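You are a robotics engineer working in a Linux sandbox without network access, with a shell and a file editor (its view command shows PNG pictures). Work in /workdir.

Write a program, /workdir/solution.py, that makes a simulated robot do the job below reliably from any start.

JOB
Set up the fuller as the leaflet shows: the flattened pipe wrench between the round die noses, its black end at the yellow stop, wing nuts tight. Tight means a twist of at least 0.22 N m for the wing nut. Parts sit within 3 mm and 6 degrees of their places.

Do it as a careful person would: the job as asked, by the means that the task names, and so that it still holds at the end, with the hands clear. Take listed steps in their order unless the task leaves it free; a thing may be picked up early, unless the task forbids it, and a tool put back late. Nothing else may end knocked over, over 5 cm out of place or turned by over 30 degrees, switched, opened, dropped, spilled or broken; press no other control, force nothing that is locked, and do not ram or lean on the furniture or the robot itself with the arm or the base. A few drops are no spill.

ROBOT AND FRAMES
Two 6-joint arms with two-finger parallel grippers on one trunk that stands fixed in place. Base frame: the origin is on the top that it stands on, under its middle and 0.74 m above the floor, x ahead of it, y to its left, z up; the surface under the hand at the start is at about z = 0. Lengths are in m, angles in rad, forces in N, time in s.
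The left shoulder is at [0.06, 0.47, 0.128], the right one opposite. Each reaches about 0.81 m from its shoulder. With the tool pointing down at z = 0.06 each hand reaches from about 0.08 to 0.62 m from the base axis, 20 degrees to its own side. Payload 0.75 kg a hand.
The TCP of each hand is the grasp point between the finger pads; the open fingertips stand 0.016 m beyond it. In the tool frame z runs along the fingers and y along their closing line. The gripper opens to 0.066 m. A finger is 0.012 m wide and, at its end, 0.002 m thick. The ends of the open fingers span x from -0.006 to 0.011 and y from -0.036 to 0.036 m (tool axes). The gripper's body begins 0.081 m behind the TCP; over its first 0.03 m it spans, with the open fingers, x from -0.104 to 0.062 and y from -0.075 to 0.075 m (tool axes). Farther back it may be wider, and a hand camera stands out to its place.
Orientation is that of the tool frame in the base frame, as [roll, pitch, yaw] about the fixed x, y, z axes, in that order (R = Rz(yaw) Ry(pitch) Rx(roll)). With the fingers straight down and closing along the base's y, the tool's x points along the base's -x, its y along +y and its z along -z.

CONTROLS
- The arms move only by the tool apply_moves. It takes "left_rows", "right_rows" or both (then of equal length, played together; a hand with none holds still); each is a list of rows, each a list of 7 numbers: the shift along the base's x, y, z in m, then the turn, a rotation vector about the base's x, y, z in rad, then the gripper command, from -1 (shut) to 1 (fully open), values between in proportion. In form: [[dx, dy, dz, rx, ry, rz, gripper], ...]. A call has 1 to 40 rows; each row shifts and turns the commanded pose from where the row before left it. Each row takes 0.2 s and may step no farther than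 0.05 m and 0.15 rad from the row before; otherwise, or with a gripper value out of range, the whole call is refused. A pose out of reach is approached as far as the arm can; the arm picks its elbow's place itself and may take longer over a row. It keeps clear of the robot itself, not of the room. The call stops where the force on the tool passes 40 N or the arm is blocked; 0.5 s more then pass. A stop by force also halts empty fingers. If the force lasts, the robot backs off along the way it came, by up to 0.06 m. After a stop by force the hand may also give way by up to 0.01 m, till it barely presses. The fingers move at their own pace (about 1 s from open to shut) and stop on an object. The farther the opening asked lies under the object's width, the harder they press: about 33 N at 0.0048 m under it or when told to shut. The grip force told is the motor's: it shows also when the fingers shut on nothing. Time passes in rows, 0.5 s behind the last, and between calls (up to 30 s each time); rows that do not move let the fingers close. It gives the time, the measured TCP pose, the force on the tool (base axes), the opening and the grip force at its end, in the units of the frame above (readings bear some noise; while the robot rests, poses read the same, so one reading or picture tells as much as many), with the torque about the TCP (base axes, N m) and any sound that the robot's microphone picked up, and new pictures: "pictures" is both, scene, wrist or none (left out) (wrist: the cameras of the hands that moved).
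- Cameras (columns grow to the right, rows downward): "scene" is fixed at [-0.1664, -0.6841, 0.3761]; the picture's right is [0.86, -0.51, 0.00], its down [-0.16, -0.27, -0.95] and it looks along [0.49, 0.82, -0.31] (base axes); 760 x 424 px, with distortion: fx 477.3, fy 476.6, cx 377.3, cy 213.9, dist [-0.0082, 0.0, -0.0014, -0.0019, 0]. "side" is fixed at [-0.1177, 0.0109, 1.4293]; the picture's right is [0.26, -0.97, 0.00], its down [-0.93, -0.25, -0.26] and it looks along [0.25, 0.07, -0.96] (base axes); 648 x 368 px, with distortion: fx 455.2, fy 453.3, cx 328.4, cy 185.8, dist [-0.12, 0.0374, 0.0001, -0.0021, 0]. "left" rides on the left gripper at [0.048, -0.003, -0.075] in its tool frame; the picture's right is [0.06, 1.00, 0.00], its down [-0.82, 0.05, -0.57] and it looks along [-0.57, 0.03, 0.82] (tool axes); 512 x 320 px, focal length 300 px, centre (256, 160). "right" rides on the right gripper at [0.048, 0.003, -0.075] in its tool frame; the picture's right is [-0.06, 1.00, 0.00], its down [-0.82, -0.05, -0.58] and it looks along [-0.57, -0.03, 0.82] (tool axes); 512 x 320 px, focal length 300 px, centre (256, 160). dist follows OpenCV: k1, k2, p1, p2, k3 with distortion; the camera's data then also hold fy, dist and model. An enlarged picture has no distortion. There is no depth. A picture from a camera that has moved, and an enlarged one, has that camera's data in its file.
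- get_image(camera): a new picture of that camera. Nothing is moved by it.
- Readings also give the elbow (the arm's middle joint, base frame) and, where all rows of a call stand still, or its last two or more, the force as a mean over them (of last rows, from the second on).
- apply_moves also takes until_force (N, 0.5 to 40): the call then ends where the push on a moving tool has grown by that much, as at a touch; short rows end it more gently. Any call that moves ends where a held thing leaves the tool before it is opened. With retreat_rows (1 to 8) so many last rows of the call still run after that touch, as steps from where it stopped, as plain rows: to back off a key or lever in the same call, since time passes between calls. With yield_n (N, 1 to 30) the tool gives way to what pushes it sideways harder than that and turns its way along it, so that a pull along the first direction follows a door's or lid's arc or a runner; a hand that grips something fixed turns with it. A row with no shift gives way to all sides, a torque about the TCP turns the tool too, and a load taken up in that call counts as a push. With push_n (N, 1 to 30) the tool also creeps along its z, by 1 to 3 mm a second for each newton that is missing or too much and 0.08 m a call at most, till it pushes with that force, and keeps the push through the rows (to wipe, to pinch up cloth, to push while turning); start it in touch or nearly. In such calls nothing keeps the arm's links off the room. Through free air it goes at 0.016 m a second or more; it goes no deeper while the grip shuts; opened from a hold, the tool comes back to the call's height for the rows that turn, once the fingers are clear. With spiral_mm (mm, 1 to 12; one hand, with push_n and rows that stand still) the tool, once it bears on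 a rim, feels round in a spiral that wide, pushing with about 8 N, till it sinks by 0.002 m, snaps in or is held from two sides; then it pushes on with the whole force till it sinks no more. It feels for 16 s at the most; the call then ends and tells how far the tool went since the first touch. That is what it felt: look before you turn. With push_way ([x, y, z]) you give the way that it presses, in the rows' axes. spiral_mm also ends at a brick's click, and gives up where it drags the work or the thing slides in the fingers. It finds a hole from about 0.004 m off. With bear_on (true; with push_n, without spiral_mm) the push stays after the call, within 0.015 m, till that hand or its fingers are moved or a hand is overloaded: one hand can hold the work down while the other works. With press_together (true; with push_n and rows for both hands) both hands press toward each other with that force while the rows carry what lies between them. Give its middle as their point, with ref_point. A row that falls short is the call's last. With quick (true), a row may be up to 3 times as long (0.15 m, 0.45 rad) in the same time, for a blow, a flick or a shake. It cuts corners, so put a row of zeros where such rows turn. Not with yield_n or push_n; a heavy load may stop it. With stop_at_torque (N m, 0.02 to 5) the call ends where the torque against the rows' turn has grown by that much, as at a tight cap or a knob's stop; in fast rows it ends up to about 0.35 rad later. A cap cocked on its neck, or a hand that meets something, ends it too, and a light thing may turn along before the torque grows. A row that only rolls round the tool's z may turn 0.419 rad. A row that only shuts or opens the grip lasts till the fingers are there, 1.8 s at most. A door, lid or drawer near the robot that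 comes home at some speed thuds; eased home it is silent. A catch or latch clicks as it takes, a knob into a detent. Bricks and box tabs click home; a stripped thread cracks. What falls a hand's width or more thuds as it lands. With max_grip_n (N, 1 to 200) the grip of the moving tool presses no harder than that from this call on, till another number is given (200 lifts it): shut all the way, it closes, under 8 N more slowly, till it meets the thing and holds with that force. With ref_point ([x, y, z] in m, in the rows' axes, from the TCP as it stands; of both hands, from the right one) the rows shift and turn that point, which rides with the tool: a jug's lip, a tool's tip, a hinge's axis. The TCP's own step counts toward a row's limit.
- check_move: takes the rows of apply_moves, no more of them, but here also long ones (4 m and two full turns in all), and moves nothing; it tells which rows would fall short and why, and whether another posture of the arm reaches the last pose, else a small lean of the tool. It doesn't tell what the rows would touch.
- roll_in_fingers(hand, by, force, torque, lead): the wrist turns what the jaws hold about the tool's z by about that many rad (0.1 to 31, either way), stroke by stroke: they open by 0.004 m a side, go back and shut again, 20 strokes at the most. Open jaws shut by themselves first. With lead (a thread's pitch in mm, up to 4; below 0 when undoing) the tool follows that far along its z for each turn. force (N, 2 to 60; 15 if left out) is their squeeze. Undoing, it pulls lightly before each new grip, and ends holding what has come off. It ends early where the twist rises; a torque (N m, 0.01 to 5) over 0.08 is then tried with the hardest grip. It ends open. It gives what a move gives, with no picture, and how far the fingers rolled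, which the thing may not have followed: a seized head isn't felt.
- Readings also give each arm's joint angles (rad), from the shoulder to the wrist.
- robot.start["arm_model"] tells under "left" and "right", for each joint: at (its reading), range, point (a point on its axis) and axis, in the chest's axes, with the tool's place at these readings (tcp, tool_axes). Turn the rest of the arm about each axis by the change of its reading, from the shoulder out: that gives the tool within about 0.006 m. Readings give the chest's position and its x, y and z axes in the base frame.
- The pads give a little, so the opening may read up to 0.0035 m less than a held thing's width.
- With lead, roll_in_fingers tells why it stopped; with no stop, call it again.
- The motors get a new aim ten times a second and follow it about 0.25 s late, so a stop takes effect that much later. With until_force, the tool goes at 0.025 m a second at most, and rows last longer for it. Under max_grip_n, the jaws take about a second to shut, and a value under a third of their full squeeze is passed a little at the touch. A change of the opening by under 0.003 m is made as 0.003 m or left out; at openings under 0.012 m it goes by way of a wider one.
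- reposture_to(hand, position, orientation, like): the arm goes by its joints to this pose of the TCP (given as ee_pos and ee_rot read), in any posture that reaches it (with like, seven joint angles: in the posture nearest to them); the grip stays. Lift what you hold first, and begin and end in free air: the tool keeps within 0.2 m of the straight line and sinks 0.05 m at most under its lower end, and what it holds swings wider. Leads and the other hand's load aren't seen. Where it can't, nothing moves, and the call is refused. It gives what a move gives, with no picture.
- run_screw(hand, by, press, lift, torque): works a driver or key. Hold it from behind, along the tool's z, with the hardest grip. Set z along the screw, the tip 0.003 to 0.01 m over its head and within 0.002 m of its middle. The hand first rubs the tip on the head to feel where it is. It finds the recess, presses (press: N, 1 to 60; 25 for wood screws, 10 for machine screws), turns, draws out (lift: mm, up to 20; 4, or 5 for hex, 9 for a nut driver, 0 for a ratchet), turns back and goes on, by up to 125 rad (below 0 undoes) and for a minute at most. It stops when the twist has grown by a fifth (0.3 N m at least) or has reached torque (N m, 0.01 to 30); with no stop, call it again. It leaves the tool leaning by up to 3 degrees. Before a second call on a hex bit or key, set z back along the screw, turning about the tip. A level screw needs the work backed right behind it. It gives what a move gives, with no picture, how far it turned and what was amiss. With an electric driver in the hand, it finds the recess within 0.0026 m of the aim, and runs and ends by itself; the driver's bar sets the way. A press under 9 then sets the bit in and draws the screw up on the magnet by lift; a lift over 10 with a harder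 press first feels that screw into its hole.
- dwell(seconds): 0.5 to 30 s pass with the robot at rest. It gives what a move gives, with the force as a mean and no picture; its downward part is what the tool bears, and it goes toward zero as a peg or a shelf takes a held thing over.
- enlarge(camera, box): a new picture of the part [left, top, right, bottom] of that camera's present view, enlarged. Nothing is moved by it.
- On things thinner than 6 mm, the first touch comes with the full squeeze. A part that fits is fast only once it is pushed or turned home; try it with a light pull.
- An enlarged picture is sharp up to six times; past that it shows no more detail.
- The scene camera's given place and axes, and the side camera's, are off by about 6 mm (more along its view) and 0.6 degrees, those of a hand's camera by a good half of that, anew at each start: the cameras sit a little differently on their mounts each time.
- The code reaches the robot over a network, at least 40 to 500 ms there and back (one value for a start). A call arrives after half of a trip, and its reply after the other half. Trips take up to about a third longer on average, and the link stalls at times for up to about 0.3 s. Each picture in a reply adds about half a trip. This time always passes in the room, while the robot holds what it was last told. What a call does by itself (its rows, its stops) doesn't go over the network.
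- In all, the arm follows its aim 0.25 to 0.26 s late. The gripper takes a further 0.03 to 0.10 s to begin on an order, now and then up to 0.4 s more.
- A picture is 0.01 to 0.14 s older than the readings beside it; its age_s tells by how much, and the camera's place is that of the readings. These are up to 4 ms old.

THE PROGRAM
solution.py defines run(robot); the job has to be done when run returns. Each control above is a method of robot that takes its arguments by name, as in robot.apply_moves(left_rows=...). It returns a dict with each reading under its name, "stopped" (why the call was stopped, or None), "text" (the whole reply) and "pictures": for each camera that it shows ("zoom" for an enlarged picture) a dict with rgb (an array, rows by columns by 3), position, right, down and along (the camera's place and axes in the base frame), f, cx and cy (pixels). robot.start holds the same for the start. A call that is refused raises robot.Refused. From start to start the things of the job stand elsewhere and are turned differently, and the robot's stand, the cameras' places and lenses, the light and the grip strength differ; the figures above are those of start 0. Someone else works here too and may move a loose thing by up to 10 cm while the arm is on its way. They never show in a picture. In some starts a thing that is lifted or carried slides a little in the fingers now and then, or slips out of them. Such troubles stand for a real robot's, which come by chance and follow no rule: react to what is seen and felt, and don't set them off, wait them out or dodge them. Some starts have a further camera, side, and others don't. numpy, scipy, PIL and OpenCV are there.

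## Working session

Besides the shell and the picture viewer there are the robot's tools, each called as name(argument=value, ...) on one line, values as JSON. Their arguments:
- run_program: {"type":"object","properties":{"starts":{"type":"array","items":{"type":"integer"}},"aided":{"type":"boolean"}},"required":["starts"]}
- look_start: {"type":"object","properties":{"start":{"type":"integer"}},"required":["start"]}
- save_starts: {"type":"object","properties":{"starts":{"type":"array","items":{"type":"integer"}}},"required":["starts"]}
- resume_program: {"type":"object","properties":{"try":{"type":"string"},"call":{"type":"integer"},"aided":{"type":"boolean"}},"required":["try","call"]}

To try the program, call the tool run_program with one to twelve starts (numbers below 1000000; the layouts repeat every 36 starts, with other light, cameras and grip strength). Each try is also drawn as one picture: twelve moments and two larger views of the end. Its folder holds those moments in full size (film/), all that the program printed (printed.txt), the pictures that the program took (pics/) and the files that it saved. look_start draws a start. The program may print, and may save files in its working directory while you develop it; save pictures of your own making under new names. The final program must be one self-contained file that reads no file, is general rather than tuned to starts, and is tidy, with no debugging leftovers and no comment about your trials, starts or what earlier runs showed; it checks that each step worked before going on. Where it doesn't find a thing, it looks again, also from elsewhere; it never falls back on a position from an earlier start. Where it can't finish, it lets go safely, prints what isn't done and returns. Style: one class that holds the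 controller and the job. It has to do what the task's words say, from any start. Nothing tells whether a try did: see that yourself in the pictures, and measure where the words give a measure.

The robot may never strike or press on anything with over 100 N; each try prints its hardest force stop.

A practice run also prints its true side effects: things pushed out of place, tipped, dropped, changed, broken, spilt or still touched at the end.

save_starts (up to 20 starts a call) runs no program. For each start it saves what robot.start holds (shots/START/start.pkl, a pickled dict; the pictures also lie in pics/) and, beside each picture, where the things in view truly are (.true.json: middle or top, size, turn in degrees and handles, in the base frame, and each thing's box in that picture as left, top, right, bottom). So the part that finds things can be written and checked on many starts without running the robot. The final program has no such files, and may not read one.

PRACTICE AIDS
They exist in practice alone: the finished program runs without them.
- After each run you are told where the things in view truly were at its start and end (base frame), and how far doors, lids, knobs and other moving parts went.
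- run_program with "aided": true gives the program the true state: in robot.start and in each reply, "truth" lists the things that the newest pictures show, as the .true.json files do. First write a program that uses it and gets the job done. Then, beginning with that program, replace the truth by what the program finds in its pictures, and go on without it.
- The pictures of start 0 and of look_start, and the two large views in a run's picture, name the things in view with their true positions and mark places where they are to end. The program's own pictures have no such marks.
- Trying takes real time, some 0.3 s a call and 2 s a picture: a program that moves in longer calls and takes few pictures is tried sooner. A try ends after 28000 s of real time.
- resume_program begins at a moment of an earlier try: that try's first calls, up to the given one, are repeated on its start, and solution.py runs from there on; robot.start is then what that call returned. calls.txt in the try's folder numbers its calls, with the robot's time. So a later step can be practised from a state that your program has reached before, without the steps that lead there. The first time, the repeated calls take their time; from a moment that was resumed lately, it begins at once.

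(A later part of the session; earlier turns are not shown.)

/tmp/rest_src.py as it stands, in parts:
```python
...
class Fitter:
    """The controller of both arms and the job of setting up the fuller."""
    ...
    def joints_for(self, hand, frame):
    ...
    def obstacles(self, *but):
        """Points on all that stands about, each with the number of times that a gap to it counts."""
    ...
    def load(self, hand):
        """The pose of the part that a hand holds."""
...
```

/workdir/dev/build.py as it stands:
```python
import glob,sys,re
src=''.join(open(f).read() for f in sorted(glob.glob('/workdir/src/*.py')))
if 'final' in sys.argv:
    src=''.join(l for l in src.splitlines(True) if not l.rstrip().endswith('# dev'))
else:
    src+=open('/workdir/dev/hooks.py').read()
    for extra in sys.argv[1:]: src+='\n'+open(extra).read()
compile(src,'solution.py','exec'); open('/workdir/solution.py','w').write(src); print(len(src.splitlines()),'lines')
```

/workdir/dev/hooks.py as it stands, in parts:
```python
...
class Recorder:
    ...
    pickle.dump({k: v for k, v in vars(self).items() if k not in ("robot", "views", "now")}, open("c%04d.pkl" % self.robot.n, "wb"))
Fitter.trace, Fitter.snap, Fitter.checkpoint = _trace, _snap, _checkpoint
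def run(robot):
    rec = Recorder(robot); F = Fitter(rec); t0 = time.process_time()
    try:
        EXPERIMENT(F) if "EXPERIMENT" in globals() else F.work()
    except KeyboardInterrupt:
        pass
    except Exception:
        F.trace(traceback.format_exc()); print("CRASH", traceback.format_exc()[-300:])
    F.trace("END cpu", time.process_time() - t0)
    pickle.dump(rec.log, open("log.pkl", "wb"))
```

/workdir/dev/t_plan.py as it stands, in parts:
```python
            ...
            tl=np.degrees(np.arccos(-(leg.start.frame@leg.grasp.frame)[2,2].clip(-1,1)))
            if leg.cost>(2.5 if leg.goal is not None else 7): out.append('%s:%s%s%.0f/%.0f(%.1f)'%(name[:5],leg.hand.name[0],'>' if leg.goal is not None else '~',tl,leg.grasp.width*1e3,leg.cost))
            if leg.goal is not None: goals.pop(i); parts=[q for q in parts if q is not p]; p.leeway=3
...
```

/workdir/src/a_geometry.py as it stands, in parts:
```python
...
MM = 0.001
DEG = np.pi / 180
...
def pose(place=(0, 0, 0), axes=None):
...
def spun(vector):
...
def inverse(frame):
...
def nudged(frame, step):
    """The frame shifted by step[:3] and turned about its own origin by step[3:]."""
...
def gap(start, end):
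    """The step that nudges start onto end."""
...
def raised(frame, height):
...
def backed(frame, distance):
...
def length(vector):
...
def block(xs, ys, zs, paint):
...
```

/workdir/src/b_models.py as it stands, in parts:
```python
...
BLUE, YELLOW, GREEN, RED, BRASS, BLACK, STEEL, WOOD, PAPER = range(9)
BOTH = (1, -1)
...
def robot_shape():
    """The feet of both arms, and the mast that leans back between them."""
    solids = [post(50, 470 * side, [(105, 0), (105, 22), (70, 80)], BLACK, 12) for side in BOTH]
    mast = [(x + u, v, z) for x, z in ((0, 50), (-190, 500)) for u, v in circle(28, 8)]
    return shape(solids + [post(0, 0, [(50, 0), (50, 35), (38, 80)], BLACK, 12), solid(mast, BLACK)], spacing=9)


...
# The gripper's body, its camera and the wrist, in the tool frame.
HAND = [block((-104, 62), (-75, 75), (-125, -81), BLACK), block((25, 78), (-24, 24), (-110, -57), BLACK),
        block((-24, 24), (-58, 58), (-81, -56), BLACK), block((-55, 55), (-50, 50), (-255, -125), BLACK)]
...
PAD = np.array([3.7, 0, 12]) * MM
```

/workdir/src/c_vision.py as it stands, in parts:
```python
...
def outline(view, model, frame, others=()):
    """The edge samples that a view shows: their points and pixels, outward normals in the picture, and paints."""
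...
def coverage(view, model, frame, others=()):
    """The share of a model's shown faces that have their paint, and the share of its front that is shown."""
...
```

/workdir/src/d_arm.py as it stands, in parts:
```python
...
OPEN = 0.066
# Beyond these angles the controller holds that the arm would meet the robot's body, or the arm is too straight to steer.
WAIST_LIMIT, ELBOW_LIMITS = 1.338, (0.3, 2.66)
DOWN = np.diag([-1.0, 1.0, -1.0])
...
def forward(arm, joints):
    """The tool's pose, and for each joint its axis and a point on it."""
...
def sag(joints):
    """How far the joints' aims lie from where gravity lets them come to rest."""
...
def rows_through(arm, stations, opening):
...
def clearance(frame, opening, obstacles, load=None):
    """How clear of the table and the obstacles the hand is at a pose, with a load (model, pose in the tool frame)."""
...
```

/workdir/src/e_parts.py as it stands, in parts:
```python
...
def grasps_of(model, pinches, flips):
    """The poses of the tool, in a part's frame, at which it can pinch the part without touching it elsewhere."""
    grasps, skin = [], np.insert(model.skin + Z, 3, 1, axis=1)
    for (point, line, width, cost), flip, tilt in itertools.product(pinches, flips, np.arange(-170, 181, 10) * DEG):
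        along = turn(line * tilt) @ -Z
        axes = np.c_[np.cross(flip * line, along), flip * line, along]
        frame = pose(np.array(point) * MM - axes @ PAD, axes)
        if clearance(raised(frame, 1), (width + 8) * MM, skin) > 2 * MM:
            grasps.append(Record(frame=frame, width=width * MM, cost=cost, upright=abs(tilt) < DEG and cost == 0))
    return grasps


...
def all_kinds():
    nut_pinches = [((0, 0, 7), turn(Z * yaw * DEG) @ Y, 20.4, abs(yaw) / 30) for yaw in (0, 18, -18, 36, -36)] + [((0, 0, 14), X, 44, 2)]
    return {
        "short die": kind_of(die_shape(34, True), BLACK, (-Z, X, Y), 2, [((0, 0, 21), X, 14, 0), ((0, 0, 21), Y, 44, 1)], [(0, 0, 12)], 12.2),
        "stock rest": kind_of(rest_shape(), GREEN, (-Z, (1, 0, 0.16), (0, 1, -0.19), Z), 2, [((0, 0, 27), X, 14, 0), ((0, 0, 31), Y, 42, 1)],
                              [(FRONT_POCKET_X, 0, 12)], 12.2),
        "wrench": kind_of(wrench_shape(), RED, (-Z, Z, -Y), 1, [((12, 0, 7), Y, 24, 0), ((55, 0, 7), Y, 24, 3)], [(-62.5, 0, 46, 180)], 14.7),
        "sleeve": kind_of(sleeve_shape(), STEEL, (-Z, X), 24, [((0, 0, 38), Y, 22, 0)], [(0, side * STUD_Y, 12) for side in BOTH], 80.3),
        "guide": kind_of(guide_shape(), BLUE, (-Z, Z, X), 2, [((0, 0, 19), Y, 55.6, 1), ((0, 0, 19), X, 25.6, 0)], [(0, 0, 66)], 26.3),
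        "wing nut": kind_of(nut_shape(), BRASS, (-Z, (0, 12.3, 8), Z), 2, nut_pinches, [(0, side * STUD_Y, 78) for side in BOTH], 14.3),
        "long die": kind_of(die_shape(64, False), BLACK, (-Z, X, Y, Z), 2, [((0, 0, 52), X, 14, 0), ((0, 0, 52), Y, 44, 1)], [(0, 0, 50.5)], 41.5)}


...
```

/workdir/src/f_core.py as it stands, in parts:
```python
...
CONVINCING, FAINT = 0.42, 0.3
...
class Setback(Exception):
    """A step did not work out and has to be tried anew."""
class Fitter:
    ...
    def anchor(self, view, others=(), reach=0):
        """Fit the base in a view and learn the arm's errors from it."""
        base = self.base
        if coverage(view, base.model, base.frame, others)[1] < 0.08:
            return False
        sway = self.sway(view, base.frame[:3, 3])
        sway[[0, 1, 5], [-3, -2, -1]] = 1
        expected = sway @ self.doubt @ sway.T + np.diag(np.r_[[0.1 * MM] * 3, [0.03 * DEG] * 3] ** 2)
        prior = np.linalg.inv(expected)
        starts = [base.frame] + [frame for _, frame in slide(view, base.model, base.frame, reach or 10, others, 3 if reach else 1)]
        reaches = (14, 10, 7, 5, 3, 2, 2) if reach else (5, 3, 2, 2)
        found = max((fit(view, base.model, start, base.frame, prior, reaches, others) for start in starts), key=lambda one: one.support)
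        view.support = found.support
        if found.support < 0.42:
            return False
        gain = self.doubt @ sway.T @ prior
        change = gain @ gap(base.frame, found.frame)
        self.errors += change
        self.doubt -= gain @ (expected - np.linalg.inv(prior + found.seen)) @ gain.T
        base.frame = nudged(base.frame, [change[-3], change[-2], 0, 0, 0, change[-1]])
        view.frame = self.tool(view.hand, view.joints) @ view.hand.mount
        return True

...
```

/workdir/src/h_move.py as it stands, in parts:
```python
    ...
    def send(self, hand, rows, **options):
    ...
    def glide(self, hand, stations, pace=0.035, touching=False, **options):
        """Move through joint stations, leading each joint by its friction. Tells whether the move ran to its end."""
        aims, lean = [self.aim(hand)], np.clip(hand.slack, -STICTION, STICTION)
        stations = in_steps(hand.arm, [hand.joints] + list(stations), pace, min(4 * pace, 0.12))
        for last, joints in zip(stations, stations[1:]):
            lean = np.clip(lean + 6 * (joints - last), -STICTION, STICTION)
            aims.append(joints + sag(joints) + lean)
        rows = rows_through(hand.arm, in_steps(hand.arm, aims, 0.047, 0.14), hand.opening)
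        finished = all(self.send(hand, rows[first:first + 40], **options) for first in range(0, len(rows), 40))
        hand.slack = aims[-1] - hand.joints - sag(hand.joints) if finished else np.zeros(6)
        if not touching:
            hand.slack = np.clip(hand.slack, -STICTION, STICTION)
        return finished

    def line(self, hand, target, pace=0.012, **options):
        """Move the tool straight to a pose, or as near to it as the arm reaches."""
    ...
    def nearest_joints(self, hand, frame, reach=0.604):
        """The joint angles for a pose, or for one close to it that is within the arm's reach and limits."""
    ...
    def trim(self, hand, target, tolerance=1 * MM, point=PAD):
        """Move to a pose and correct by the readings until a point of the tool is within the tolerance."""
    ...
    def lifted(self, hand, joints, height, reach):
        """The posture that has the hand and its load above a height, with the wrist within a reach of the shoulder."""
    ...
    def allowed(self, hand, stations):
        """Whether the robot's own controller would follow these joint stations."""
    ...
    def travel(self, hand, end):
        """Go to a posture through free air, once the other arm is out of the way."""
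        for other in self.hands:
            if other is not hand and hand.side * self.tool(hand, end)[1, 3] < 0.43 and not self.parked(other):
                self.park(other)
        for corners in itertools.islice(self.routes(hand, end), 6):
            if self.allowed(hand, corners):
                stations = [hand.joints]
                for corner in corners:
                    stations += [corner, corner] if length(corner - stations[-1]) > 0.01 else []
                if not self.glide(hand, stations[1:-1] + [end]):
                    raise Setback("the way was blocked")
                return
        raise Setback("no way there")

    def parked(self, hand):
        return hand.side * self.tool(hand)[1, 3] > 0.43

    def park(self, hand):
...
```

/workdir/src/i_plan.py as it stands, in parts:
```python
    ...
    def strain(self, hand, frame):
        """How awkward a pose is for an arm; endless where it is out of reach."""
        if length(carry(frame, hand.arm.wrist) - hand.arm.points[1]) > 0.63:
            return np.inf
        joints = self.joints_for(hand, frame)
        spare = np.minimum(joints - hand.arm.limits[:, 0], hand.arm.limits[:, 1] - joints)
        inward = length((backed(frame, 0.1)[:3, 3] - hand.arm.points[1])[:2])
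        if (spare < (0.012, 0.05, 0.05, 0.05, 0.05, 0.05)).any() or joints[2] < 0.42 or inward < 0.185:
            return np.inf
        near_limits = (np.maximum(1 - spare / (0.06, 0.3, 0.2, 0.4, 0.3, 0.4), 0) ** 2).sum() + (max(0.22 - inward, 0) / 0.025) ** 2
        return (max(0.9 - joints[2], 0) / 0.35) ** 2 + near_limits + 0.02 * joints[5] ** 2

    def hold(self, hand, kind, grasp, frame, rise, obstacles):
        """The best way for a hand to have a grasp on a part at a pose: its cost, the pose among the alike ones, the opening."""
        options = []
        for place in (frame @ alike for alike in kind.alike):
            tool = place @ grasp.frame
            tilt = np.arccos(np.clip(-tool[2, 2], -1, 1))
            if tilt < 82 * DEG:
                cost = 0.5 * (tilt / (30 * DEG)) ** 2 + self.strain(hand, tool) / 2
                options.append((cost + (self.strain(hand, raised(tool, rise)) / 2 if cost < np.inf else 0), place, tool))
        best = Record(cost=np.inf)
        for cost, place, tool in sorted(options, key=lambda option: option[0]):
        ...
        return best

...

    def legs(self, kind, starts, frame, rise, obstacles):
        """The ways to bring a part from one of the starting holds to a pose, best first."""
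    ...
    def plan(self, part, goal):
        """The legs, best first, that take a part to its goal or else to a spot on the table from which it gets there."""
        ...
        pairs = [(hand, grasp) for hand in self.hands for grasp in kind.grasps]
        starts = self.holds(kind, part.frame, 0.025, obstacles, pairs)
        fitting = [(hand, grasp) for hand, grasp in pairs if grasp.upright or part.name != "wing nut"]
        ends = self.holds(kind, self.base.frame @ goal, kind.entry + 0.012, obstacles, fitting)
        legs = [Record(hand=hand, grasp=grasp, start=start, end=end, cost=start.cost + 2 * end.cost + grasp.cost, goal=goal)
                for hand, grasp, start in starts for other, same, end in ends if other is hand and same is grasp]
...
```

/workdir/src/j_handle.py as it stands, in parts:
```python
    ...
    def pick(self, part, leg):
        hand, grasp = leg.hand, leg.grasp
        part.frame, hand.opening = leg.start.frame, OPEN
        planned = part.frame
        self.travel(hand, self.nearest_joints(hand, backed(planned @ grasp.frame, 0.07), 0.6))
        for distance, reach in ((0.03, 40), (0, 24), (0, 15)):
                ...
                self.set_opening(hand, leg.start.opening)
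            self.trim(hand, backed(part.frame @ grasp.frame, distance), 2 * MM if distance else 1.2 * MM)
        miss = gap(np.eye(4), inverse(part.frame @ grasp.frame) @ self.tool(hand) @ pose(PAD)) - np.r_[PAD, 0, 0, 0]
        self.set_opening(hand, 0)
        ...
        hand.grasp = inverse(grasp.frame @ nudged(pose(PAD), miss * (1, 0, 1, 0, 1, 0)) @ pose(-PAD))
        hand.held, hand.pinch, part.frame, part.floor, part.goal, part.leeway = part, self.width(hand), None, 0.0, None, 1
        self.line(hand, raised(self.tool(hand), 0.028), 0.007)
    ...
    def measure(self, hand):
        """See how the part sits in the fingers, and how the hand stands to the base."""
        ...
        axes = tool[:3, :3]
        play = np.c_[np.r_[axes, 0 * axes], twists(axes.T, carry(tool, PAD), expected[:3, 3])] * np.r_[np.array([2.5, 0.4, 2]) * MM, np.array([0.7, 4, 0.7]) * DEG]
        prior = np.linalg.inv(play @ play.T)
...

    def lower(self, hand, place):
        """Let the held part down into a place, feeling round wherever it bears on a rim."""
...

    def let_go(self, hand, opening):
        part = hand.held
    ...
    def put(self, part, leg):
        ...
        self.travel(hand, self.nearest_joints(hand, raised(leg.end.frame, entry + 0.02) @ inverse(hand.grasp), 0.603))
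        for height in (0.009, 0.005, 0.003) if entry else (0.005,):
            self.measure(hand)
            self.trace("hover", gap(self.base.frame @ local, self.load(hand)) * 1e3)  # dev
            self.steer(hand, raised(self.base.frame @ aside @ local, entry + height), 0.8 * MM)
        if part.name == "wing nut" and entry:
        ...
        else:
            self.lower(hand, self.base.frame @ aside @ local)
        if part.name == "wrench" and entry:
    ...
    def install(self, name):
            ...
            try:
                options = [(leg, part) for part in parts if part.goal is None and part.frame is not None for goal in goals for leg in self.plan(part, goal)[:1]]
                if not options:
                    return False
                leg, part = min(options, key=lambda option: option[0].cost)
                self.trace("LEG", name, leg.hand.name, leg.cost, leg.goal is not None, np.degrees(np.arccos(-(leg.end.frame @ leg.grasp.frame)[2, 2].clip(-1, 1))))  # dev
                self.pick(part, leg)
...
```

run_program(starts=[3,29])

```text
start 3: the program ran to its end; ended at 166 s after 519 calls; force stops 0; side effects: none; picture: runs/013_start3/film.png
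truly, at the start (base frame, m): short round-nosed die middle [0.25, -0.3, 0.021], turned -90.0 degrees; stock rest middle [0.163, 0.035, 0.023], turned -9.0 degrees; flattened pipe wrench middle [0.081, 0.245, 0.008], turned 21.0 degrees; die guide middle [0.269, 0.189, 0.013], turned -23.0 degrees; long round-nosed die middle [0.32, -0.38, 0.036], turned -90.0 degrees; spacer sleeve middle [-0.06, -0.34, 0.027], turned -139.0 degrees; spacer sleeve middle [0.186, -0.08, 0.027], turned 62.0 degrees; wing nut middle [0.098, -0.276, 0.012], turned -54.0 degrees; wing nut middle [0.193, -0.265, 0.012], turned -94.0 degrees; long flat die middle [0.32, -0.3, 0.036], turned -90.0 degrees; short flat die middle [0.25, -0.38, 0.021], turned -90.0 degrees; work gloves middle [0.611, 0.467, 0.013], turned -90.0 degrees; chain middle [0.61, -0.545, 0.025], turned -90.0 degrees; leaflet middle [0.492, -0.07, 0.133], turned -90.0 degrees
truly, at the end (base frame, m): short round-nosed die middle [0.25, -0.3, 0.021], turned -90.0 degrees; stock rest middle [0.163, 0.035, 0.023], turned -9.0 degrees; flattened pipe wrench middle [0.081, 0.245, 0.008], turned 21.0 degrees; die guide middle [0.269, 0.189, 0.013], turned -23.0 degrees; long round-nosed die middle [0.32, -0.38, 0.036], turned -90.0 degrees; spacer sleeve middle [-0.06, -0.34, 0.027], turned -139.0 degrees; spacer sleeve middle [0.186, -0.08, 0.027], turned 62.0 degrees; wing nut middle [0.098, -0.276, 0.012], turned -54.0 degrees; wing nut middle [0.193, -0.265, 0.012], turned -94.0 degrees; short flat die middle [0.25, -0.38, 0.021], turned -90.0 degrees; long flat die middle [0.32, -0.3, 0.036], turned -90.0 degrees; leaflet middle [0.492, -0.07, 0.133], turned -90.0 degrees; chain middle [0.61, -0.545, 0.025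], turned -90.0 degrees
CRASH olution.py", line 773, in view
    view = make_view(picture, self.tool(hand, joints) @ hand.mount, hand.mount, width, hand.table)
                                                                                       ^^^^^^^^^^
AttributeError: 'types.SimpleNamespace' object has no attribute 'table'

start 29: the program ran to its end; ended at 265 s after 523 calls; force stops 0; side effects: none; picture: runs/013_start29/film.png
truly, at the start (base frame, m): short round-nosed die middle [0.3, -0.25, 0.021], turned -90.0 degrees; stock rest middle [0.408, 0.203, 0.023], turned -7.0 degrees; flattened pipe wrench middle [0.227, 0.334, 0.008], turned 130.0 degrees; die guide middle [0.138, 0.094, 0.013], turned -97.0 degrees; long round-nosed die middle [0.37, -0.33, 0.036], turned -90.0 degrees; spacer sleeve middle [0.216, 0.185, 0.027], turned 96.0 degrees; spacer sleeve middle [0.174, -0.199, 0.027], turned -75.0 degrees; wing nut middle [0.122, -0.185, 0.012], turned 58.0 degrees; wing nut middle [0.136, -0.298, 0.012], turned -69.0 degrees; long flat die middle [0.37, -0.25, 0.036], turned -90.0 degrees; short flat die middle [0.3, -0.33, 0.021], turned -90.0 degrees; leaflet middle [0.577, -0.088, 0.133], turned -88.0 degrees
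truly, at the end (base frame, m): short round-nosed die middle [0.3, -0.25, 0.021], turned -90.0 degrees; stock rest middle [0.408, 0.203, 0.023], turned -7.0 degrees; flattened pipe wrench middle [0.227, 0.334, 0.008], turned 130.0 degrees; die guide middle [0.138, 0.094, 0.013], turned -97.0 degrees; long round-nosed die middle [0.37, -0.33, 0.036], turned -90.0 degrees; spacer sleeve middle [0.216, 0.185, 0.027], turned 96.0 degrees; spacer sleeve middle [0.174, -0.199, 0.027], turned -75.0 degrees; wing nut middle [0.122, -0.185, 0.012], turned 58.0 degrees; wing nut middle [0.136, -0.298, 0.012], turned -69.0 degrees; short flat die middle [0.3, -0.33, 0.021], turned -90.0 degrees; long flat die middle [0.37, -0.25, 0.036], turned -90.0 degrees; leaflet middle [0.577, -0.088, 0.133], turned -88.0 degrees; chain middle [0.66, -0.495, 0.025], turned -90.0 degrees
CRASH olution.py", line 773, in view
    view = make_view(picture, self.tool(hand, joints) @ hand.mount, hand.mount, width, hand.table)
                                                                                       ^^^^^^^^^^
AttributeError: 'types.SimpleNamespace' object has no attribute 'table'
```

```bash
cd /workdir && cat > dev/t_keep.py <<'E'
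exec(open('/workdir/dev/v.py').read())
np.set_printoptions(precision=3,suppress=True,linewidth=200)
import re,collections
from scipy.optimize import least_squares
B=[];OK=[]
for d in glob.glob('runs/013_*'):
    out,arms=pickle.load(open(d+'/keep.pkl','rb'))
    for h,Q,n,t in out:
        m=re.search(r'row (\d+): ([^;]*);',t); k=int(m.group(1)) if m else None
        if k is None: OK.append((arms[h],Q[-1]))
        elif k>=n and 'body' in t: B.append((arms[h],(Q[k-1]+Q[k])/2))
print(len(B),len(OK))
def feats(L):
    T=[];E=[]
    for arm,q in L:
        t,ax,pt=forward(arm,q); o=arm.points[1]*(1,1,0); T.append(nudged(t,-o)); E.append(pt-o)
    return np.array(T),np.array(E),np.array([q for _,q in L])
T,E,Q=feats(B)
print('bend pct',np.percentile(Q[:,2],[1,5,25,50,75,95,99]))
def seg(p,a,b):
    d=b-a; s=np.clip(((p-a)*d).sum(-1)/(d*d).sum(-1),0,1); return np.linalg.norm(p-a-s[...,None]*d,axis=-1)
def P(T,l): return T[:,:3,:3]@np.array(l)+T[:,:3,3]
def terms(x,T,E,Q):
    top=np.array([0,0,x[0]]); z0=np.array([0,0,x[1]]); out=[]
    for i in range(5):
        a=x[2+4*i:6+4*i]
        out.append(np.min([seg(P(T,(a[0],s*a[1],a[2])),z0,top) for s in(1,-1)],0)-a[3])
    out.append((x[22]-Q[:,2])*.3)
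    return np.array(out)
best=None; rng=np.random.default_rng(0)
for tr in range(14):
    x0=np.array([.128,0,0,.03,0,.13,0,.05,-.09,.12,-.08,0,-.11,.12,.04,0,-.1,.12,0,0,-.18,.14,2.9])+rng.normal(0,.015,23)
    r=least_squares(lambda x:terms(x,T,E,Q).min(0),x0,loss='soft_l1',f_scale=.004)
    if best is None or r.cost<best.cost: best=r
x=best.x; t=terms(x,T,E,Q); print(x[:2],x[2:22].reshape(5,4),x[22],np.bincount(t.argmin(0)),np.percentile(t.min(0),[1,5,25,50,75,95,99])*1e3,sep='\n')
print('ok ones',np.percentile(terms(x,*feats(OK)).min(0),[1,5,25])*1e3)
bad=abs(t.min(0))>.012; print(np.c_[Q[bad],t.min(0)[bad],T[bad,2,3]][:15])
E
python3 dev/t_keep.py
```

```text
956 43
bend pct [2.261 2.343 2.514 2.618 2.678 2.76  2.801]
[0.035 0.035]
[[ 0.002  0.033 -0.014  0.13 ]
 [ 0.01   0.045 -0.037  0.131]
 [-0.134  0.022 -0.115  0.1  ]
 [ 0.151  0.008  0.272  0.188]
 [-0.003 -0.031 -0.078  0.159]]
2.891627599724333
[358 214  36  28 320]
[-20.567 -13.111  -4.714  -0.005   4.572  12.33   17.908]
ok ones [-38.936  -8.446   0.555]
[[ 0.068 -0.072  2.6    0.404  1.663  1.1   -0.014  0.096]
 [ 1.159 -0.055  2.698  0.897  1.178 -1.473  0.026  0.045]
 [ 0.662  0.168  2.701  0.906  1.152 -0.653 -0.012  0.016]
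 [ 0.923  0.296  2.691  0.934  1.293 -0.784 -0.017  0.029]
 [ 1.226  0.253  2.521  0.723  1.457  1.382  0.015  0.049]
 [ 0.73  -0.836  2.704  0.134  1.101  2.76   0.02   0.09 ]
 [ 0.505 -0.272  2.414  0.007  1.708  2.207  0.014  0.119]
 [ 1.106  0.451  2.234 -0.263  1.642 -1.175  0.013  0.031]
 [ 0.744 -0.39   2.628  0.013  0.902 -2.046  0.012  0.043]
 [ 0.74  -0.394  2.623 -0.001  0.912 -2.069  0.014  0.045]
 [ 0.515 -0.258  2.745  0.678  0.75  -0.757  0.024  0.015]
 [-0.542 -0.376  2.53   0.314  1.654 -2.772 -0.013  0.115]
 [ 0.421 -0.02   2.35   0.146  1.786  1.568  0.022  0.112]
 [-0.014  0.289  2.257  0.223  1.726  0.644  0.014  0.068]
 [ 0.836  0.408  2.242 -0.264  1.591  2.022  0.014  0.028]]
```

```bash
cd /workdir && python3 - <<'E'
src=open('/workdir/dev/t_keep.py').read(); exec(src[:src.index('def terms')])
side=np.array([np.sign(arm.points[1][1]) for arm,q in B])
def boxd(p,x): 
    d=np.abs(p-np.array([x[0],0,0]))-np.abs(x[1:4]); return np.linalg.norm(np.maximum(d,0),axis=-1)+np.minimum(d.max(-1),0)
def fitit(n,name):
    def terms(x,T):
        out=[]
        for i in range(n):
            a=x[4+4*i:8+4*i]; out.append(np.min([boxd(P(T,(a[0],s*a[1],a[2])),x) for s in(1,-1)],0)-a[3])
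        return np.array(out)
    best=None; rng=np.random.default_rng(0)
    for tr in range(10):
        x0=np.r_[0,.08,.08,.05,np.array([0,.03,0,.05,0,.05,-.09,.06,-.08,0,-.11,.04,0,0,-.18,.06,.04,0,-.1,.05])[:4*n]]+rng.normal(0,.012,4+4*n)
        r=least_squares(lambda x:terms(x,T).min(0),x0,loss='soft_l1',f_scale=.003)
        if best is None or r.cost<best.cost: best=r
    x=best.x; t=terms(x,T); print(x[:4],x[4:].reshape(-1,4),np.bincount(t.argmin(0)),np.percentile(t.min(0),[1,5,25,50,75,95,99])*1e3,sep='\n')
for n in(1,2,3,5): fitit(n,'')
E
```

```text
956 43
bend pct [2.261 2.343 2.514 2.618 2.678 2.76  2.801]
[-2.828  2.846  0.014  0.048]
[[-0.001  0.028 -0.047  0.132]]
[956]
[-22.115 -12.635  -5.375  -0.26    6.49   22.049  55.358]
[-0.517  0.541  0.017  0.049]
[[ 0.002  0.034 -0.028  0.114]
 [-0.012 -0.    -0.148  0.174]]
[757 199]
[-23.71  -14.438  -5.22    0.287   4.998  13.537  19.591]
[-33.394  33.425   0.024   0.049]
[[ 0.004  0.034 -0.004  0.092]
 [-0.     0.035 -0.068  0.119]
 [-0.109 -0.012 -0.114  0.085]]
[422 484  50]
[-19.293 -12.243  -4.629   0.056   4.34   10.586  17.785]
[-0.006  0.039  0.027  0.051]
[[ 0.004  0.034 -0.004  0.089]
 [-0.001  0.038 -0.059  0.111]
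 [-0.107  0.011 -0.114  0.084]
 [ 0.002  0.073 -0.165  0.105]
 [ 0.122  0.033 -0.054  0.015]]
[414 439  53  20  30]
[-19.164 -12.032  -4.207   0.091   4.066   9.677  14.562]
```

```bash
cd /workdir && python3 - <<'E'
src=open('/workdir/dev/t_keep.py').read(); exec(src[:src.index('def terms')])
for b in(.03,.05,.07):
  for z in(0,.035):
    D=np.linalg.norm(P(T,(0,0,-b))-[0,0,z],axis=1); print(b,z,np.percentile(D,[1,5,25,50,75,95,99]))
p='src/i_plan.py'; s=open(p).read()
s=s.replace("inward = length((backed(frame, 0.1)[:3, 3] - hand.arm.points[1])[:2])","inward = length(backed(frame, 0.05)[:3, 3] - hand.arm.points[1] * (1, 1, 0.27))")
s=s.replace("inward < 0.185","inward < 0.155").replace("(max(0.22 - inward, 0) / 0.025) ** 2","(max(0.205 - inward, 0) / 0.015) ** 2")
s=s.replace("(0.06, 0.3, 0.2, 0.4, 0.3, 0.4)","(0.05, 0.3, 0.25, 0.4, 0.3, 0.4)")
open(p,'w').write(s)
p='src/d_arm.py'; s=open(p).read()
s=s.replace("(0.3, 2.66)","(0.3, 2.82)")
open(p,'w').write(s)
p='src/e_parts.py'; s=open(p).read()
s=s.replace("        frame = pose(np.array(point) * MM - axes @ PAD, axes)\n","        frame = pose(np.array(point) * MM + Z * 3 * MM * abs(np.sin(tilt)) - axes @ PAD, axes)\n")
open(p,'w').write(s)
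E
(python3 dev/t_plan.py 1 2 3 4 8 11 18 > /tmp/a.txt 2>&1 & python3 dev/t_plan.py 21 23 27 28 30 35 > /tmp/b.txt 2>&1; wait; cat /tmp/a.txt /tmp/b.txt)
```

```text
956 43
bend pct [2.261 2.343 2.514 2.618 2.678 2.76  2.801]
0.03 0 [0.134 0.148 0.166 0.176 0.185 0.198 0.227]
0.03 0.035 [0.126 0.136 0.151 0.164 0.172 0.192 0.217]
0.05 0 [0.146 0.159 0.176 0.186 0.194 0.205 0.226]
0.05 0.035 [0.136 0.146 0.162 0.172 0.179 0.192 0.213]
0.07 0 [0.16  0.169 0.186 0.197 0.206 0.22  0.231]
0.07 0.035 [0.145 0.156 0.171 0.181 0.188 0.202 0.215]
1 16s wing :r~20/20(8.1)
2 18s wing :r~20/44(14.0)
3 18s wrenc:NONE sleev:NONE
4 27s 
8 25s wrenc:l>40/24(9.6)
11 23s wrenc:l>20/24(6.9)
18 12s stock:l>40/14(3.2) wrenc:l>20/24(3.2) sleev:r>50/22(6.4) wing :r>0/20(5.3)
21 14s wing :r~20/44(7.7)
23 22s guide:l>30/56(2.7) wing :r~20/44(7.3) wing :r~20/44(8.2)
27 21s wrenc:l>0/24(6.8) wing :r~30/20(13.0)
28 24s 
30 18s guide:l>50/26(4.9) wing :r~30/44(8.2)
35 21s wing :r~30/20(7.5)
```

```bash
cd /workdir && python3 - <<'E'
p='src/b_models.py'; s=open(p).read()
s=s.replace("block((25, 78), (-24, 24), (-110, -57), BLACK)","block((25, 62), (-24, 24), (-81, -66), BLACK)")
s=s.replace('''    mast = [(x + u''','''    solids += [block((-150, 0), (415 * side, 525 * side), (0, 75), BLACK) for side in BOTH]
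    mast = [(x + u''')
open(p,'w').write(s)
p='src/e_parts.py'; s=open(p).read()
s=s.replace("[((0, 0, 38), Y, 22, 0)]","[((0, 0, 40), Y, 22, 0)]")
open(p,'w').write(s)
p='src/i_plan.py'; s=open(p).read()
a=s.index("    def hold(self"); b=s.index("    def legs(self")
s=s[:a]+'''    def hold(self, hand, kind, grasp, frame, rise, obstacles, leans=(0,)):
        """The best way for a hand to have a grasp on a part at a pose: its cost, the pose among the alike ones, the opening.
        A hand that leans sideways tips the part into its grasp as the fingers close."""
        options = []
        for alike, lean in itertools.product(kind.alike, leans):
            grip = grasp.frame @ pose(PAD) @ spun(X * lean * DEG) @ pose(-PAD)
            tool = raised(frame @ alike @ grip, abs(np.sin(lean * DEG)) * grasp.width / 2)
            tilt = np.arccos(np.clip(-tool[2, 2], -1, 1))
            if tilt < 82 * DEG:
                cost = 0.5 * (tilt / (30 * DEG)) ** 2 + abs(lean) / 4 + self.strain(hand, tool) / 2
                options.append((cost + (self.strain(hand, raised(tool, rise)) / 2 if cost < np.inf else 0), frame @ alike, tool, lean))
        best = Record(cost=np.inf)
        for cost, place, tool, lean in sorted(options, key=lambda option: option[0]):
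            for extra in (0.03, 0.018, 0.01):
                least = cost + 15 * (0.03 - extra)
                if least < best.cost:
                    opening = min(grasp.width + extra, OPEN)
                    room = clearance(tool, opening, obstacles)
                    total = least + (max(0.012 - room, 0) / 0.006) ** 2
                    if room > 2.5 * MM and total < best.cost:
                        best = Record(cost=total, frame=place, grip=inverse(place) @ tool, opening=opening, lean=lean)
        return best

    def holds(self, kind, frame, rise, obstacles, pairs, leans=(0,)):
        """For each pair of hand and grasp that can have a part at a pose, how it does so."""
        found = ((hand, grasp, self.hold(hand, kind, grasp, frame, rise, obstacles, leans)) for hand, grasp in pairs)
        return [(hand, grasp, hold) for hand, grasp, hold in found if hold.cost < np.inf]

'''+s[b:]
s=s.replace('''        starts = self.holds(kind, part.frame, 0.025, obstacles, pairs)
''','''        starts = self.holds(kind, part.frame, 0.025, obstacles, pairs)
        if kind.turns < 3 and min((start.cost for _, _, start in starts), default=np.inf) > 4:
            starts += self.holds(kind, part.frame, 0.025, obstacles, pairs, (12, -12, 22, -22))
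''')
open(p,'w').write(s)
p='dev/t_plan.py'; s=open(p).read()
s=s.replace("%(name[:5],leg.hand.name[0],","%(name[:5]+(' lean%d'%leg.start.lean if leg.start.lean else ''),leg.hand.name[0],")
open(p,'w').write(s)
E
(python3 dev/t_plan.py 3 2 8 > /tmp/a.txt 2>&1 & python3 dev/t_plan.py 11 18 27 > /tmp/b.txt 2>&1; wait; cat /tmp/a.txt /tmp/b.txt)
```

```text
3 18s wrenc lean12:l>0/24(5.5) sleev:NONE
2 33s wing :r~20/44(14.0)
8 25s wrenc:l>40/24(9.6)
11 21s wrenc:l>20/24(6.9)
18 11s stock:l>40/14(3.2) wrenc:l>20/24(3.2) sleev:r>50/22(6.2) wing :r>0/20(5.3)
27 20s wrenc:l>0/24(6.8) wing :r~30/20(13.0)
```

```bash
cd /workdir && python3 - <<'E'
src=open('/workdir/dev/t_plan.py').read(); exec(src[:src.index('F0=None')])
np.set_printoptions(precision=2,suppress=True,linewidth=200)
st=pickle.load(open(f'/workdir/shots/3/start.pkl','rb')); F=Fitter(Record(start=st)); h=F.hands[1]; k=F.kinds['sleeve']; ob=F.obstacles()
R=[]
for g in k.grasps:
    for a in k.alike:
        T=pose((-.06,-.34,0))@a@g.frame; q=F.joints_for(h,T); tilt=np.degrees(np.arccos(-T[2,2].clip(-1,1)))
        if tilt<91 and abs(q[0])<1.36: R.append((tilt,q,length(backed(T,.05)[:3,3]-h.arm.points[1]*(1,1,.27)),clearance(T,.04,ob),F.strain(h,T)))
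for r in R: print(r)
E
```

```text
(np.float64(90.0), array([-0.59,  1.17,  3.04,  0.4 ,  0.53,  2.79]), 0.11562477841369911, np.float64(-0.04589999999999996), inf)
(np.float64(90.0), array([0.36, 0.91, 2.99, 1.04, 1.12, 2.51]), 0.11974307026580124, np.float64(-0.04589999999999996), inf)
(np.float64(90.0), array([0.73, 0.7 , 2.87, 1.03, 1.34, 2.77]), 0.1293657302908282, np.float64(-0.04589999999999996), inf)
(np.float64(90.0), array([0.96, 0.61, 2.74, 0.97, 1.45, 2.97]), 0.14281806468370867, np.float64(-0.04589999999999996), inf)
(np.float64(90.0), array([1.14, 0.58, 2.6 , 0.88, 1.55, 3.11]), 0.1583458224124212, np.float64(-0.04589999999999996), inf)
(np.float64(90.0), array([ 1.31,  0.58,  2.46,  0.79,  1.64, -3.07]), 0.17448783016783892, np.float64(-0.04589999999999996), inf)
(np.float64(80.0), array([-0.57,  0.95,  3.16,  0.49,  0.47,  2.74]), 0.11877697251426907, np.float64(-0.01896284236026696), inf)
(np.float64(80.0), array([0.41, 0.61, 3.08, 1.09, 1.1 , 2.66]), 0.1226886782406346, np.float64(-0.019934301395927917), inf)
(np.float64(80.0), array([0.76, 0.43, 2.94, 1.07, 1.28, 2.93]), 0.1318648670258585, np.float64(-0.010412322960913196), inf)
(np.float64(80.0), array([0.98, 0.39, 2.79, 0.98, 1.37, 3.11]), 0.1447628416158446, np.float64(-0.007841420377382764), inf)
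(np.float64(80.0), array([ 1.16,  0.4 ,  2.65,  0.88,  1.46, -3.06]), 0.1597284389779203, np.float64(-0.005286216684981937), inf)
(np.float64(80.0), array([ 1.32,  0.43,  2.5 ,  0.78,  1.55, -2.99]), 0.1753524453310796, np.float64(-0.002745932650663571), inf)
(np.float64(70.0), array([-0.46,  0.49,  3.26,  0.5 ,  0.66,  2.84]), 0.12442139841976844, np.float64(-0.01035712799402546), inf)
(np.float64(70.0), array([0.55, 0.15, 3.14, 1.12, 1.15, 3.  ]), 0.1279521652057264, np.float64(-0.011971678449470785), inf)
(np.float64(70.0), array([ 0.84,  0.12,  2.99,  1.09,  1.24, -3.11]), 0.1362914414178154, np.float64(-0.009171743979862385), inf)
(np.float64(70.0), array([ 1.03,  0.16,  2.83,  0.99,  1.3 , -3.01]), 0.14812600692068933, np.float64(-0.00753279632944543), inf)
(np.float64(70.0), array([ 1.2 ,  0.21,  2.68,  0.88,  1.38, -2.94]), 0.1619884037412472, np.float64(-0.000889997921159072), inf)
(np.float64(70.0), array([ 1.35,  0.26,  2.54,  0.77,  1.46, -2.9 ]), 0.17657627008301927, np.float64(0.005328093327271422), inf)
(np.float64(59.99999999999999), array([ 0.19, -1.15,  3.26,  0.81,  1.73, -2.34]), 0.13206332715393054, np.float64(-0.008031800229397779), inf)
(np.float64(59.99999999999999), array([ 0.81, -0.41,  3.14,  1.14,  1.18, -2.71]), 0.13509718510990057, np.float64(-0.008125411886256434), inf)
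(np.float64(59.99999999999999), array([ 0.98, -0.2 ,  3.  ,  1.09,  1.18, -2.79]), 0.14232239317604028, np.float64(-0.008390154994836524), inf)
(np.float64(59.99999999999999), array([ 1.13, -0.08,  2.85,  0.98,  1.23, -2.79]), 0.1527002534039115, np.float64(-0.007000000000000001), inf)
(np.float64(59.99999999999999), array([ 1.27,  0.02,  2.71,  0.86,  1.29, -2.78]), 0.16500821416465067, np.float64(0.0008599918420587661), np.float64(7.911285559170896))
(np.float64(50.0), array([ 1.22, -0.78,  3.09,  1.1 ,  1.01, -2.11]), 0.14363325095915996, np.float64(-0.005969608924372966), inf)
(np.float64(50.0), array([ 1.2 , -0.47,  2.98,  1.04,  1.08, -2.41]), 0.14958220347769036, np.float64(-0.006203787952257795), inf)
(np.float64(50.0), array([ 1.27, -0.29,  2.85,  0.94,  1.14, -2.53]), 0.1582379788005249, np.float64(-0.005464989040144314), inf)
(np.float64(50.0), array([ 1.24, -0.25,  2.85,  0.93,  1.13,  0.56]), 0.15430160418693362, np.float64(-0.008002765088062025), inf)
(np.float64(50.0), array([ 1.35, -0.12,  2.72,  0.82,  1.19,  0.51]), 0.16604427557578305, np.float64(0.001026809071677548), inf)
(np.float64(50.0), array([ 1.13, -0.73,  3.1 ,  1.09,  1.04,  0.93]), 0.13760604457088416, np.float64(-0.008171748977573145), inf)
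(np.float64(50.0), array([ 1.15, -0.43,  2.98,  1.03,  1.08,  0.66]), 0.144442557986044, np.float64(-0.00854611762096001), inf)
(np.float64(59.99999999999999), array([ 1.11, -0.03,  2.85,  0.97,  1.21,  0.31]), 0.14941754231785936, np.float64(-0.012518579328692159), inf)
(np.float64(59.99999999999999), array([1.25, 0.06, 2.71, 0.86, 1.28, 0.33]), 0.1628343353870333, np.float64(-0.012518579328692159), np.float64(8.202812522705864))
(np.float64(59.99999999999999), array([-0.1 , -0.88,  3.27,  0.58,  1.66,  0.45]), 0.12660785677224576, np.float64(-0.012518579328692159), inf)
(np.float64(59.99999999999999), array([ 0.75, -0.3 ,  3.15,  1.13,  1.16,  0.31]), 0.12999200963886154, np.float64(-0.012518579328692159), inf)
(np.float64(59.99999999999999), array([ 0.95, -0.14,  3.  ,  1.08,  1.17,  0.29]), 0.13800503196584718, np.float64(-0.012518579328692159), inf)
(np.float64(70.0), array([1.02, 0.2 , 2.83, 0.99, 1.28, 0.1 ]), 0.14566577237974485, np.float64(-0.07973383220099223), inf)
(np.float64(70.0), array([1.19, 0.25, 2.68, 0.88, 1.36, 0.18]), 0.1603382210586659, np.float64(-0.07973383220099223), np.float64(9.048848798431266))
(np.float64(70.0), array([1.34, 0.3 , 2.54, 0.77, 1.44, 0.23]), 0.17568893096471608, np.float64(-0.07973383220099223), inf)
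(np.float64(70.0), array([-0.5 ,  0.64,  3.24,  0.55,  0.54, -0.38]), 0.12029545313107762, np.float64(-0.07973383220099223), inf)
(np.float64(70.0), array([ 0.51,  0.26,  3.13,  1.13,  1.11, -0.24]), 0.12410333324282813, np.float64(-0.07973383220099223), inf)
(np.float64(70.0), array([ 0.82,  0.19,  2.98,  1.09,  1.21, -0.02]), 0.13305296368956698, np.float64(-0.07973383220099223), inf)
(np.float64(80.0), array([ 0.97,  0.43,  2.78,  0.98,  1.35, -0.06]), 0.1432664445425471, np.float64(-0.14088027365206096), inf)
(np.float64(80.0), array([1.15, 0.43, 2.64, 0.88, 1.44, 0.06]), 0.15867920447658596, np.float64(-0.14088027365206096), np.float64(9.607888420688449))
(np.float64(80.0), array([1.32, 0.46, 2.5 , 0.78, 1.53, 0.13]), 0.17471618996191476, np.float64(-0.14088027365206096), np.float64(4.400444660961109))
(np.float64(80.0), array([-0.57,  1.  ,  3.13,  0.5 ,  0.45, -0.42]), 0.11632413467109161, np.float64(-0.14088027365206096), inf)
(np.float64(80.0), array([ 0.39,  0.68,  3.06,  1.1 ,  1.07, -0.53]), 0.1203990723598995, np.float64(-0.14088027365206096), inf)
(np.float64(80.0), array([ 0.75,  0.49,  2.93,  1.07,  1.26, -0.25]), 0.12992863228135934, np.float64(-0.14088027365206096), inf)
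(np.float64(90.0), array([ 0.96,  0.65,  2.73,  0.97,  1.44, -0.19]), 0.14238008147209352, np.float64(-0.19410000000000002), inf)
(np.float64(90.0), array([ 1.14,  0.61,  2.59,  0.88,  1.53, -0.05]), 0.1579509021039957, np.float64(-0.19410000000000002), np.float64(9.844141733723212))
(np.float64(90.0), array([1.31, 0.62, 2.45, 0.79, 1.62, 0.05]), 0.1741295232770153, np.float64(-0.19410000000000002), np.float64(4.411305915998174))
(np.float64(90.0), array([-0.59,  1.21,  3.02,  0.41,  0.52, -0.36]), 0.11508334972191685, np.float64(-0.19410000000000002), inf)
(np.float64(90.0), array([ 0.36,  0.96,  2.97,  1.05,  1.11, -0.66]), 0.11922034590069186, np.float64(-0.19410000000000002), inf)
(np.float64(90.0), array([ 0.73,  0.75,  2.86,  1.04,  1.32, -0.4 ]), 0.12888203976380608, np.float64(-0.19410000000000002), inf)
```

```bash
cd /workdir && python3 - <<'E'
p='src/j_handle.py'; s=open(p).read()
s=s.replace("backed(planned @ grasp.frame, 0.07)","backed(planned @ grip, 0.07)").replace("hand, grasp = leg.hand, leg.grasp","hand, grasp, grip = leg.hand, leg.grasp, leg.start.grip")
s=s.replace("self.trim(hand, backed(part.frame @ grasp.frame, distance), 2 * MM if distance else 1.2 * MM)","self.trim(hand, backed(part.frame @ grip, distance), 3 * MM if distance else 1.5 * MM)")
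s=s.replace("inverse(part.frame @ grasp.frame) @ self.tool(hand) @ pose(PAD)","inverse(part.frame @ grip) @ self.tool(hand) @ pose(PAD)")
s=s.replace("        hand.held, hand.pinch,","        hand.roll_play = 0.7 + abs(leg.start.lean) / 2\n        hand.held, hand.pinch,")
s=s.replace("np.array([0.7, 4, 0.7]) * DEG","np.array([hand.roll_play, 4, 0.7]) * DEG")
a=s.index("    def lower(self"); b=s.index("    def let_go(self")
s=s[:a]+'''    def lower(self, hand, place, entry):
        """Let the held part down into a place, feeling round wherever it bears on a rim."""
        stuck = 0
        while stuck < 3:
            before = gap(place, self.load(hand))[2]
            step = 0.02 if before < entry - 4 * MM else 0.013
            self.line(hand, raised(place, max(before - step, -0.007 if entry else -0.003)) @ inverse(hand.grasp), 0.004, touching=True)
            height = gap(place, self.load(hand))[2]
            self.trace("lower", gap(place, self.load(hand)) * 1e3, np.array(self.now[hand.name + "_ft_force"]))  # dev
            if height < 1.5 * MM or not entry and height > before - 3 * MM:
                return True
            if height > before - 3 * MM:
                stuck += 1
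                self.measure(hand)  # dev
                self.send(hand, rows_through(hand.arm, [hand.joints] * 6, 0), push_n=6, spiral_mm=5, push_way=[0, 0, -1])
                hand.slack = np.zeros(6)
                self.trace("spiral", gap(place, self.load(hand)) * 1e3, self.now["text"][self.now["text"].find("chest axes"):][60:400].replace("\\n", " | "))  # dev
        return False

'''+s[b:]
s=s.replace("for height in (0.009, 0.005, 0.003) if entry else (0.005,):","for height in (0.009, 0.003) if entry else (0.005,):")
s=s.replace("entry + height), 0.8 * MM)","entry + height), 1.2 * MM if entry else 3 * MM)")
s=s.replace("self.lower(hand, self.base.frame @ aside @ local)","self.lower(hand, self.base.frame @ aside @ local, 0 if part.name == 'wrench' else entry)")
s=s.replace('''                options = [(leg, part) for part in parts if part.goal is None and part.frame is not None for goal in goals for leg in self.plan(part, goal)[:1]]
                if not options:
                    return False
                leg, part = min(options, key=lambda option: option[0].cost)
''','''                options = [(leg, part) for part in parts if part.goal is None and part.frame is not None for goal in goals for leg in self.plan(part, goal)]
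                leg, part = next((option for option in sorted(options, key=lambda option: option[0].cost)[:40] if self.possible(option[0])), (None, None))
                if leg is None:
                    raise Setback("no hand can take it")
''')
open(p,'w').write(s)
p='src/i_plan.py'; s=open(p).read()
s+='''
    def possible(self, leg):
        """Whether the robot's own controller lets the hand get to both ends of a leg."""
        hand = leg.hand
        self.make_room(hand)
        for hold in (leg.start, leg.end):
            tool = hold.frame @ hold.grip
            joints = self.joints_for(hand, tool)
            above = self.nearest_joints(hand, backed(raised(tool, 0.03), 0.05))
            if not self.allowed(hand, [self.lifted(hand, hand.joints, 0.2, 0.55), self.lifted(hand, joints, 0.2, 0.55), above, joints]):
                return False
        return True
'''
open(p,'w').write(s)
p='src/h_move.py'; s=open(p).read()
a=s.index("        for other in self.hands:\n            if other is not hand and hand.side"); b=s.index("        for corners in itertools.islice")
s=s[:a]+s[b:]
s=s.replace("through free air, once the other arm is out of the way.","through free air.")
s=s.replace('''    def parked(self, hand):
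        return hand.side * self.tool(hand)[1, 3] > 0.43
''','''    def make_room(self, hand):
        for other in self.hands:
            if other is not hand and other.side * self.tool(other)[1, 3] < 0.43:
                self.park(other)
''')
s=s.replace('''        hand.slack = aims[-1] - hand.joints - sag(hand.joints) if finished''','''        self.glide_log(hand, stations, aims, touching)  # dev
        hand.slack = aims[-1] - hand.joints - sag(hand.joints) if finished''')
open(p,'w').write(s)
p='src/f_core.py'; s=open(p).read()
s=s.replace('''        if coverage(view, base.model, base.frame, others)[1] < 0.08:
            return False
''','''        if outline(view, base.model, base.frame, others).weights.sum() < 15:
            return False
''')
s=s.replace("if found.support < 0.42:","if found.support < (CONVINCING if reach else 0.33):")
open(p,'w').write(s)
p='dev/hooks.py'; s=open(p).read()
s=s.replace("Fitter.trace, Fitter.snap","GL = []\nFitter.glide_log = lambda self, hand, stations, aims, touching: GL.append((hand.name, stations[0], stations[-2], stations[-1], hand.slack.copy(), aims[0], aims[-1], hand.joints, touching, hand.held and hand.held.name, len(aims)))\nFitter.trace, Fitter.snap")
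s=s.replace('''    pickle.dump(rec.log,''','''    pickle.dump(GL, open("glides.pkl", "wb"))
    pickle.dump(rec.log,''')
s=s.replace('''def run(robot):
    rec = Recorder(robot); F = Fitter(rec); t0 = time.process_time()
''','''def resumed(rec):
    F = Fitter.__new__(Fitter); vars(F).update(pickle.load(open(RESUME, "rb"))); F.robot, F.now = rec, rec.start
    return F
def run(robot):
    rec = Recorder(robot); F = resumed(rec) if "RESUME" in globals() else Fitter(rec); t0 = time.process_time()
''')
open(p,'w').write(s)
E
cat > dev/tr.sh <<'E'
#!/bin/bash
# tr.sh RUN [from-pattern] : compact trace
sed -n "/${2:-.}/,\$p" /workdir/runs/$1/trace.txt | grep -v "${3:-sight \|  held \|  base True\|CHECKP\|grip \|hover}" | sed 's/\[ */[/g; s/  */ /g' | cut -c1-${4:-170}
E
chmod +x dev/tr.sh; python3 dev/build.py
```

```text
1370 lines
```

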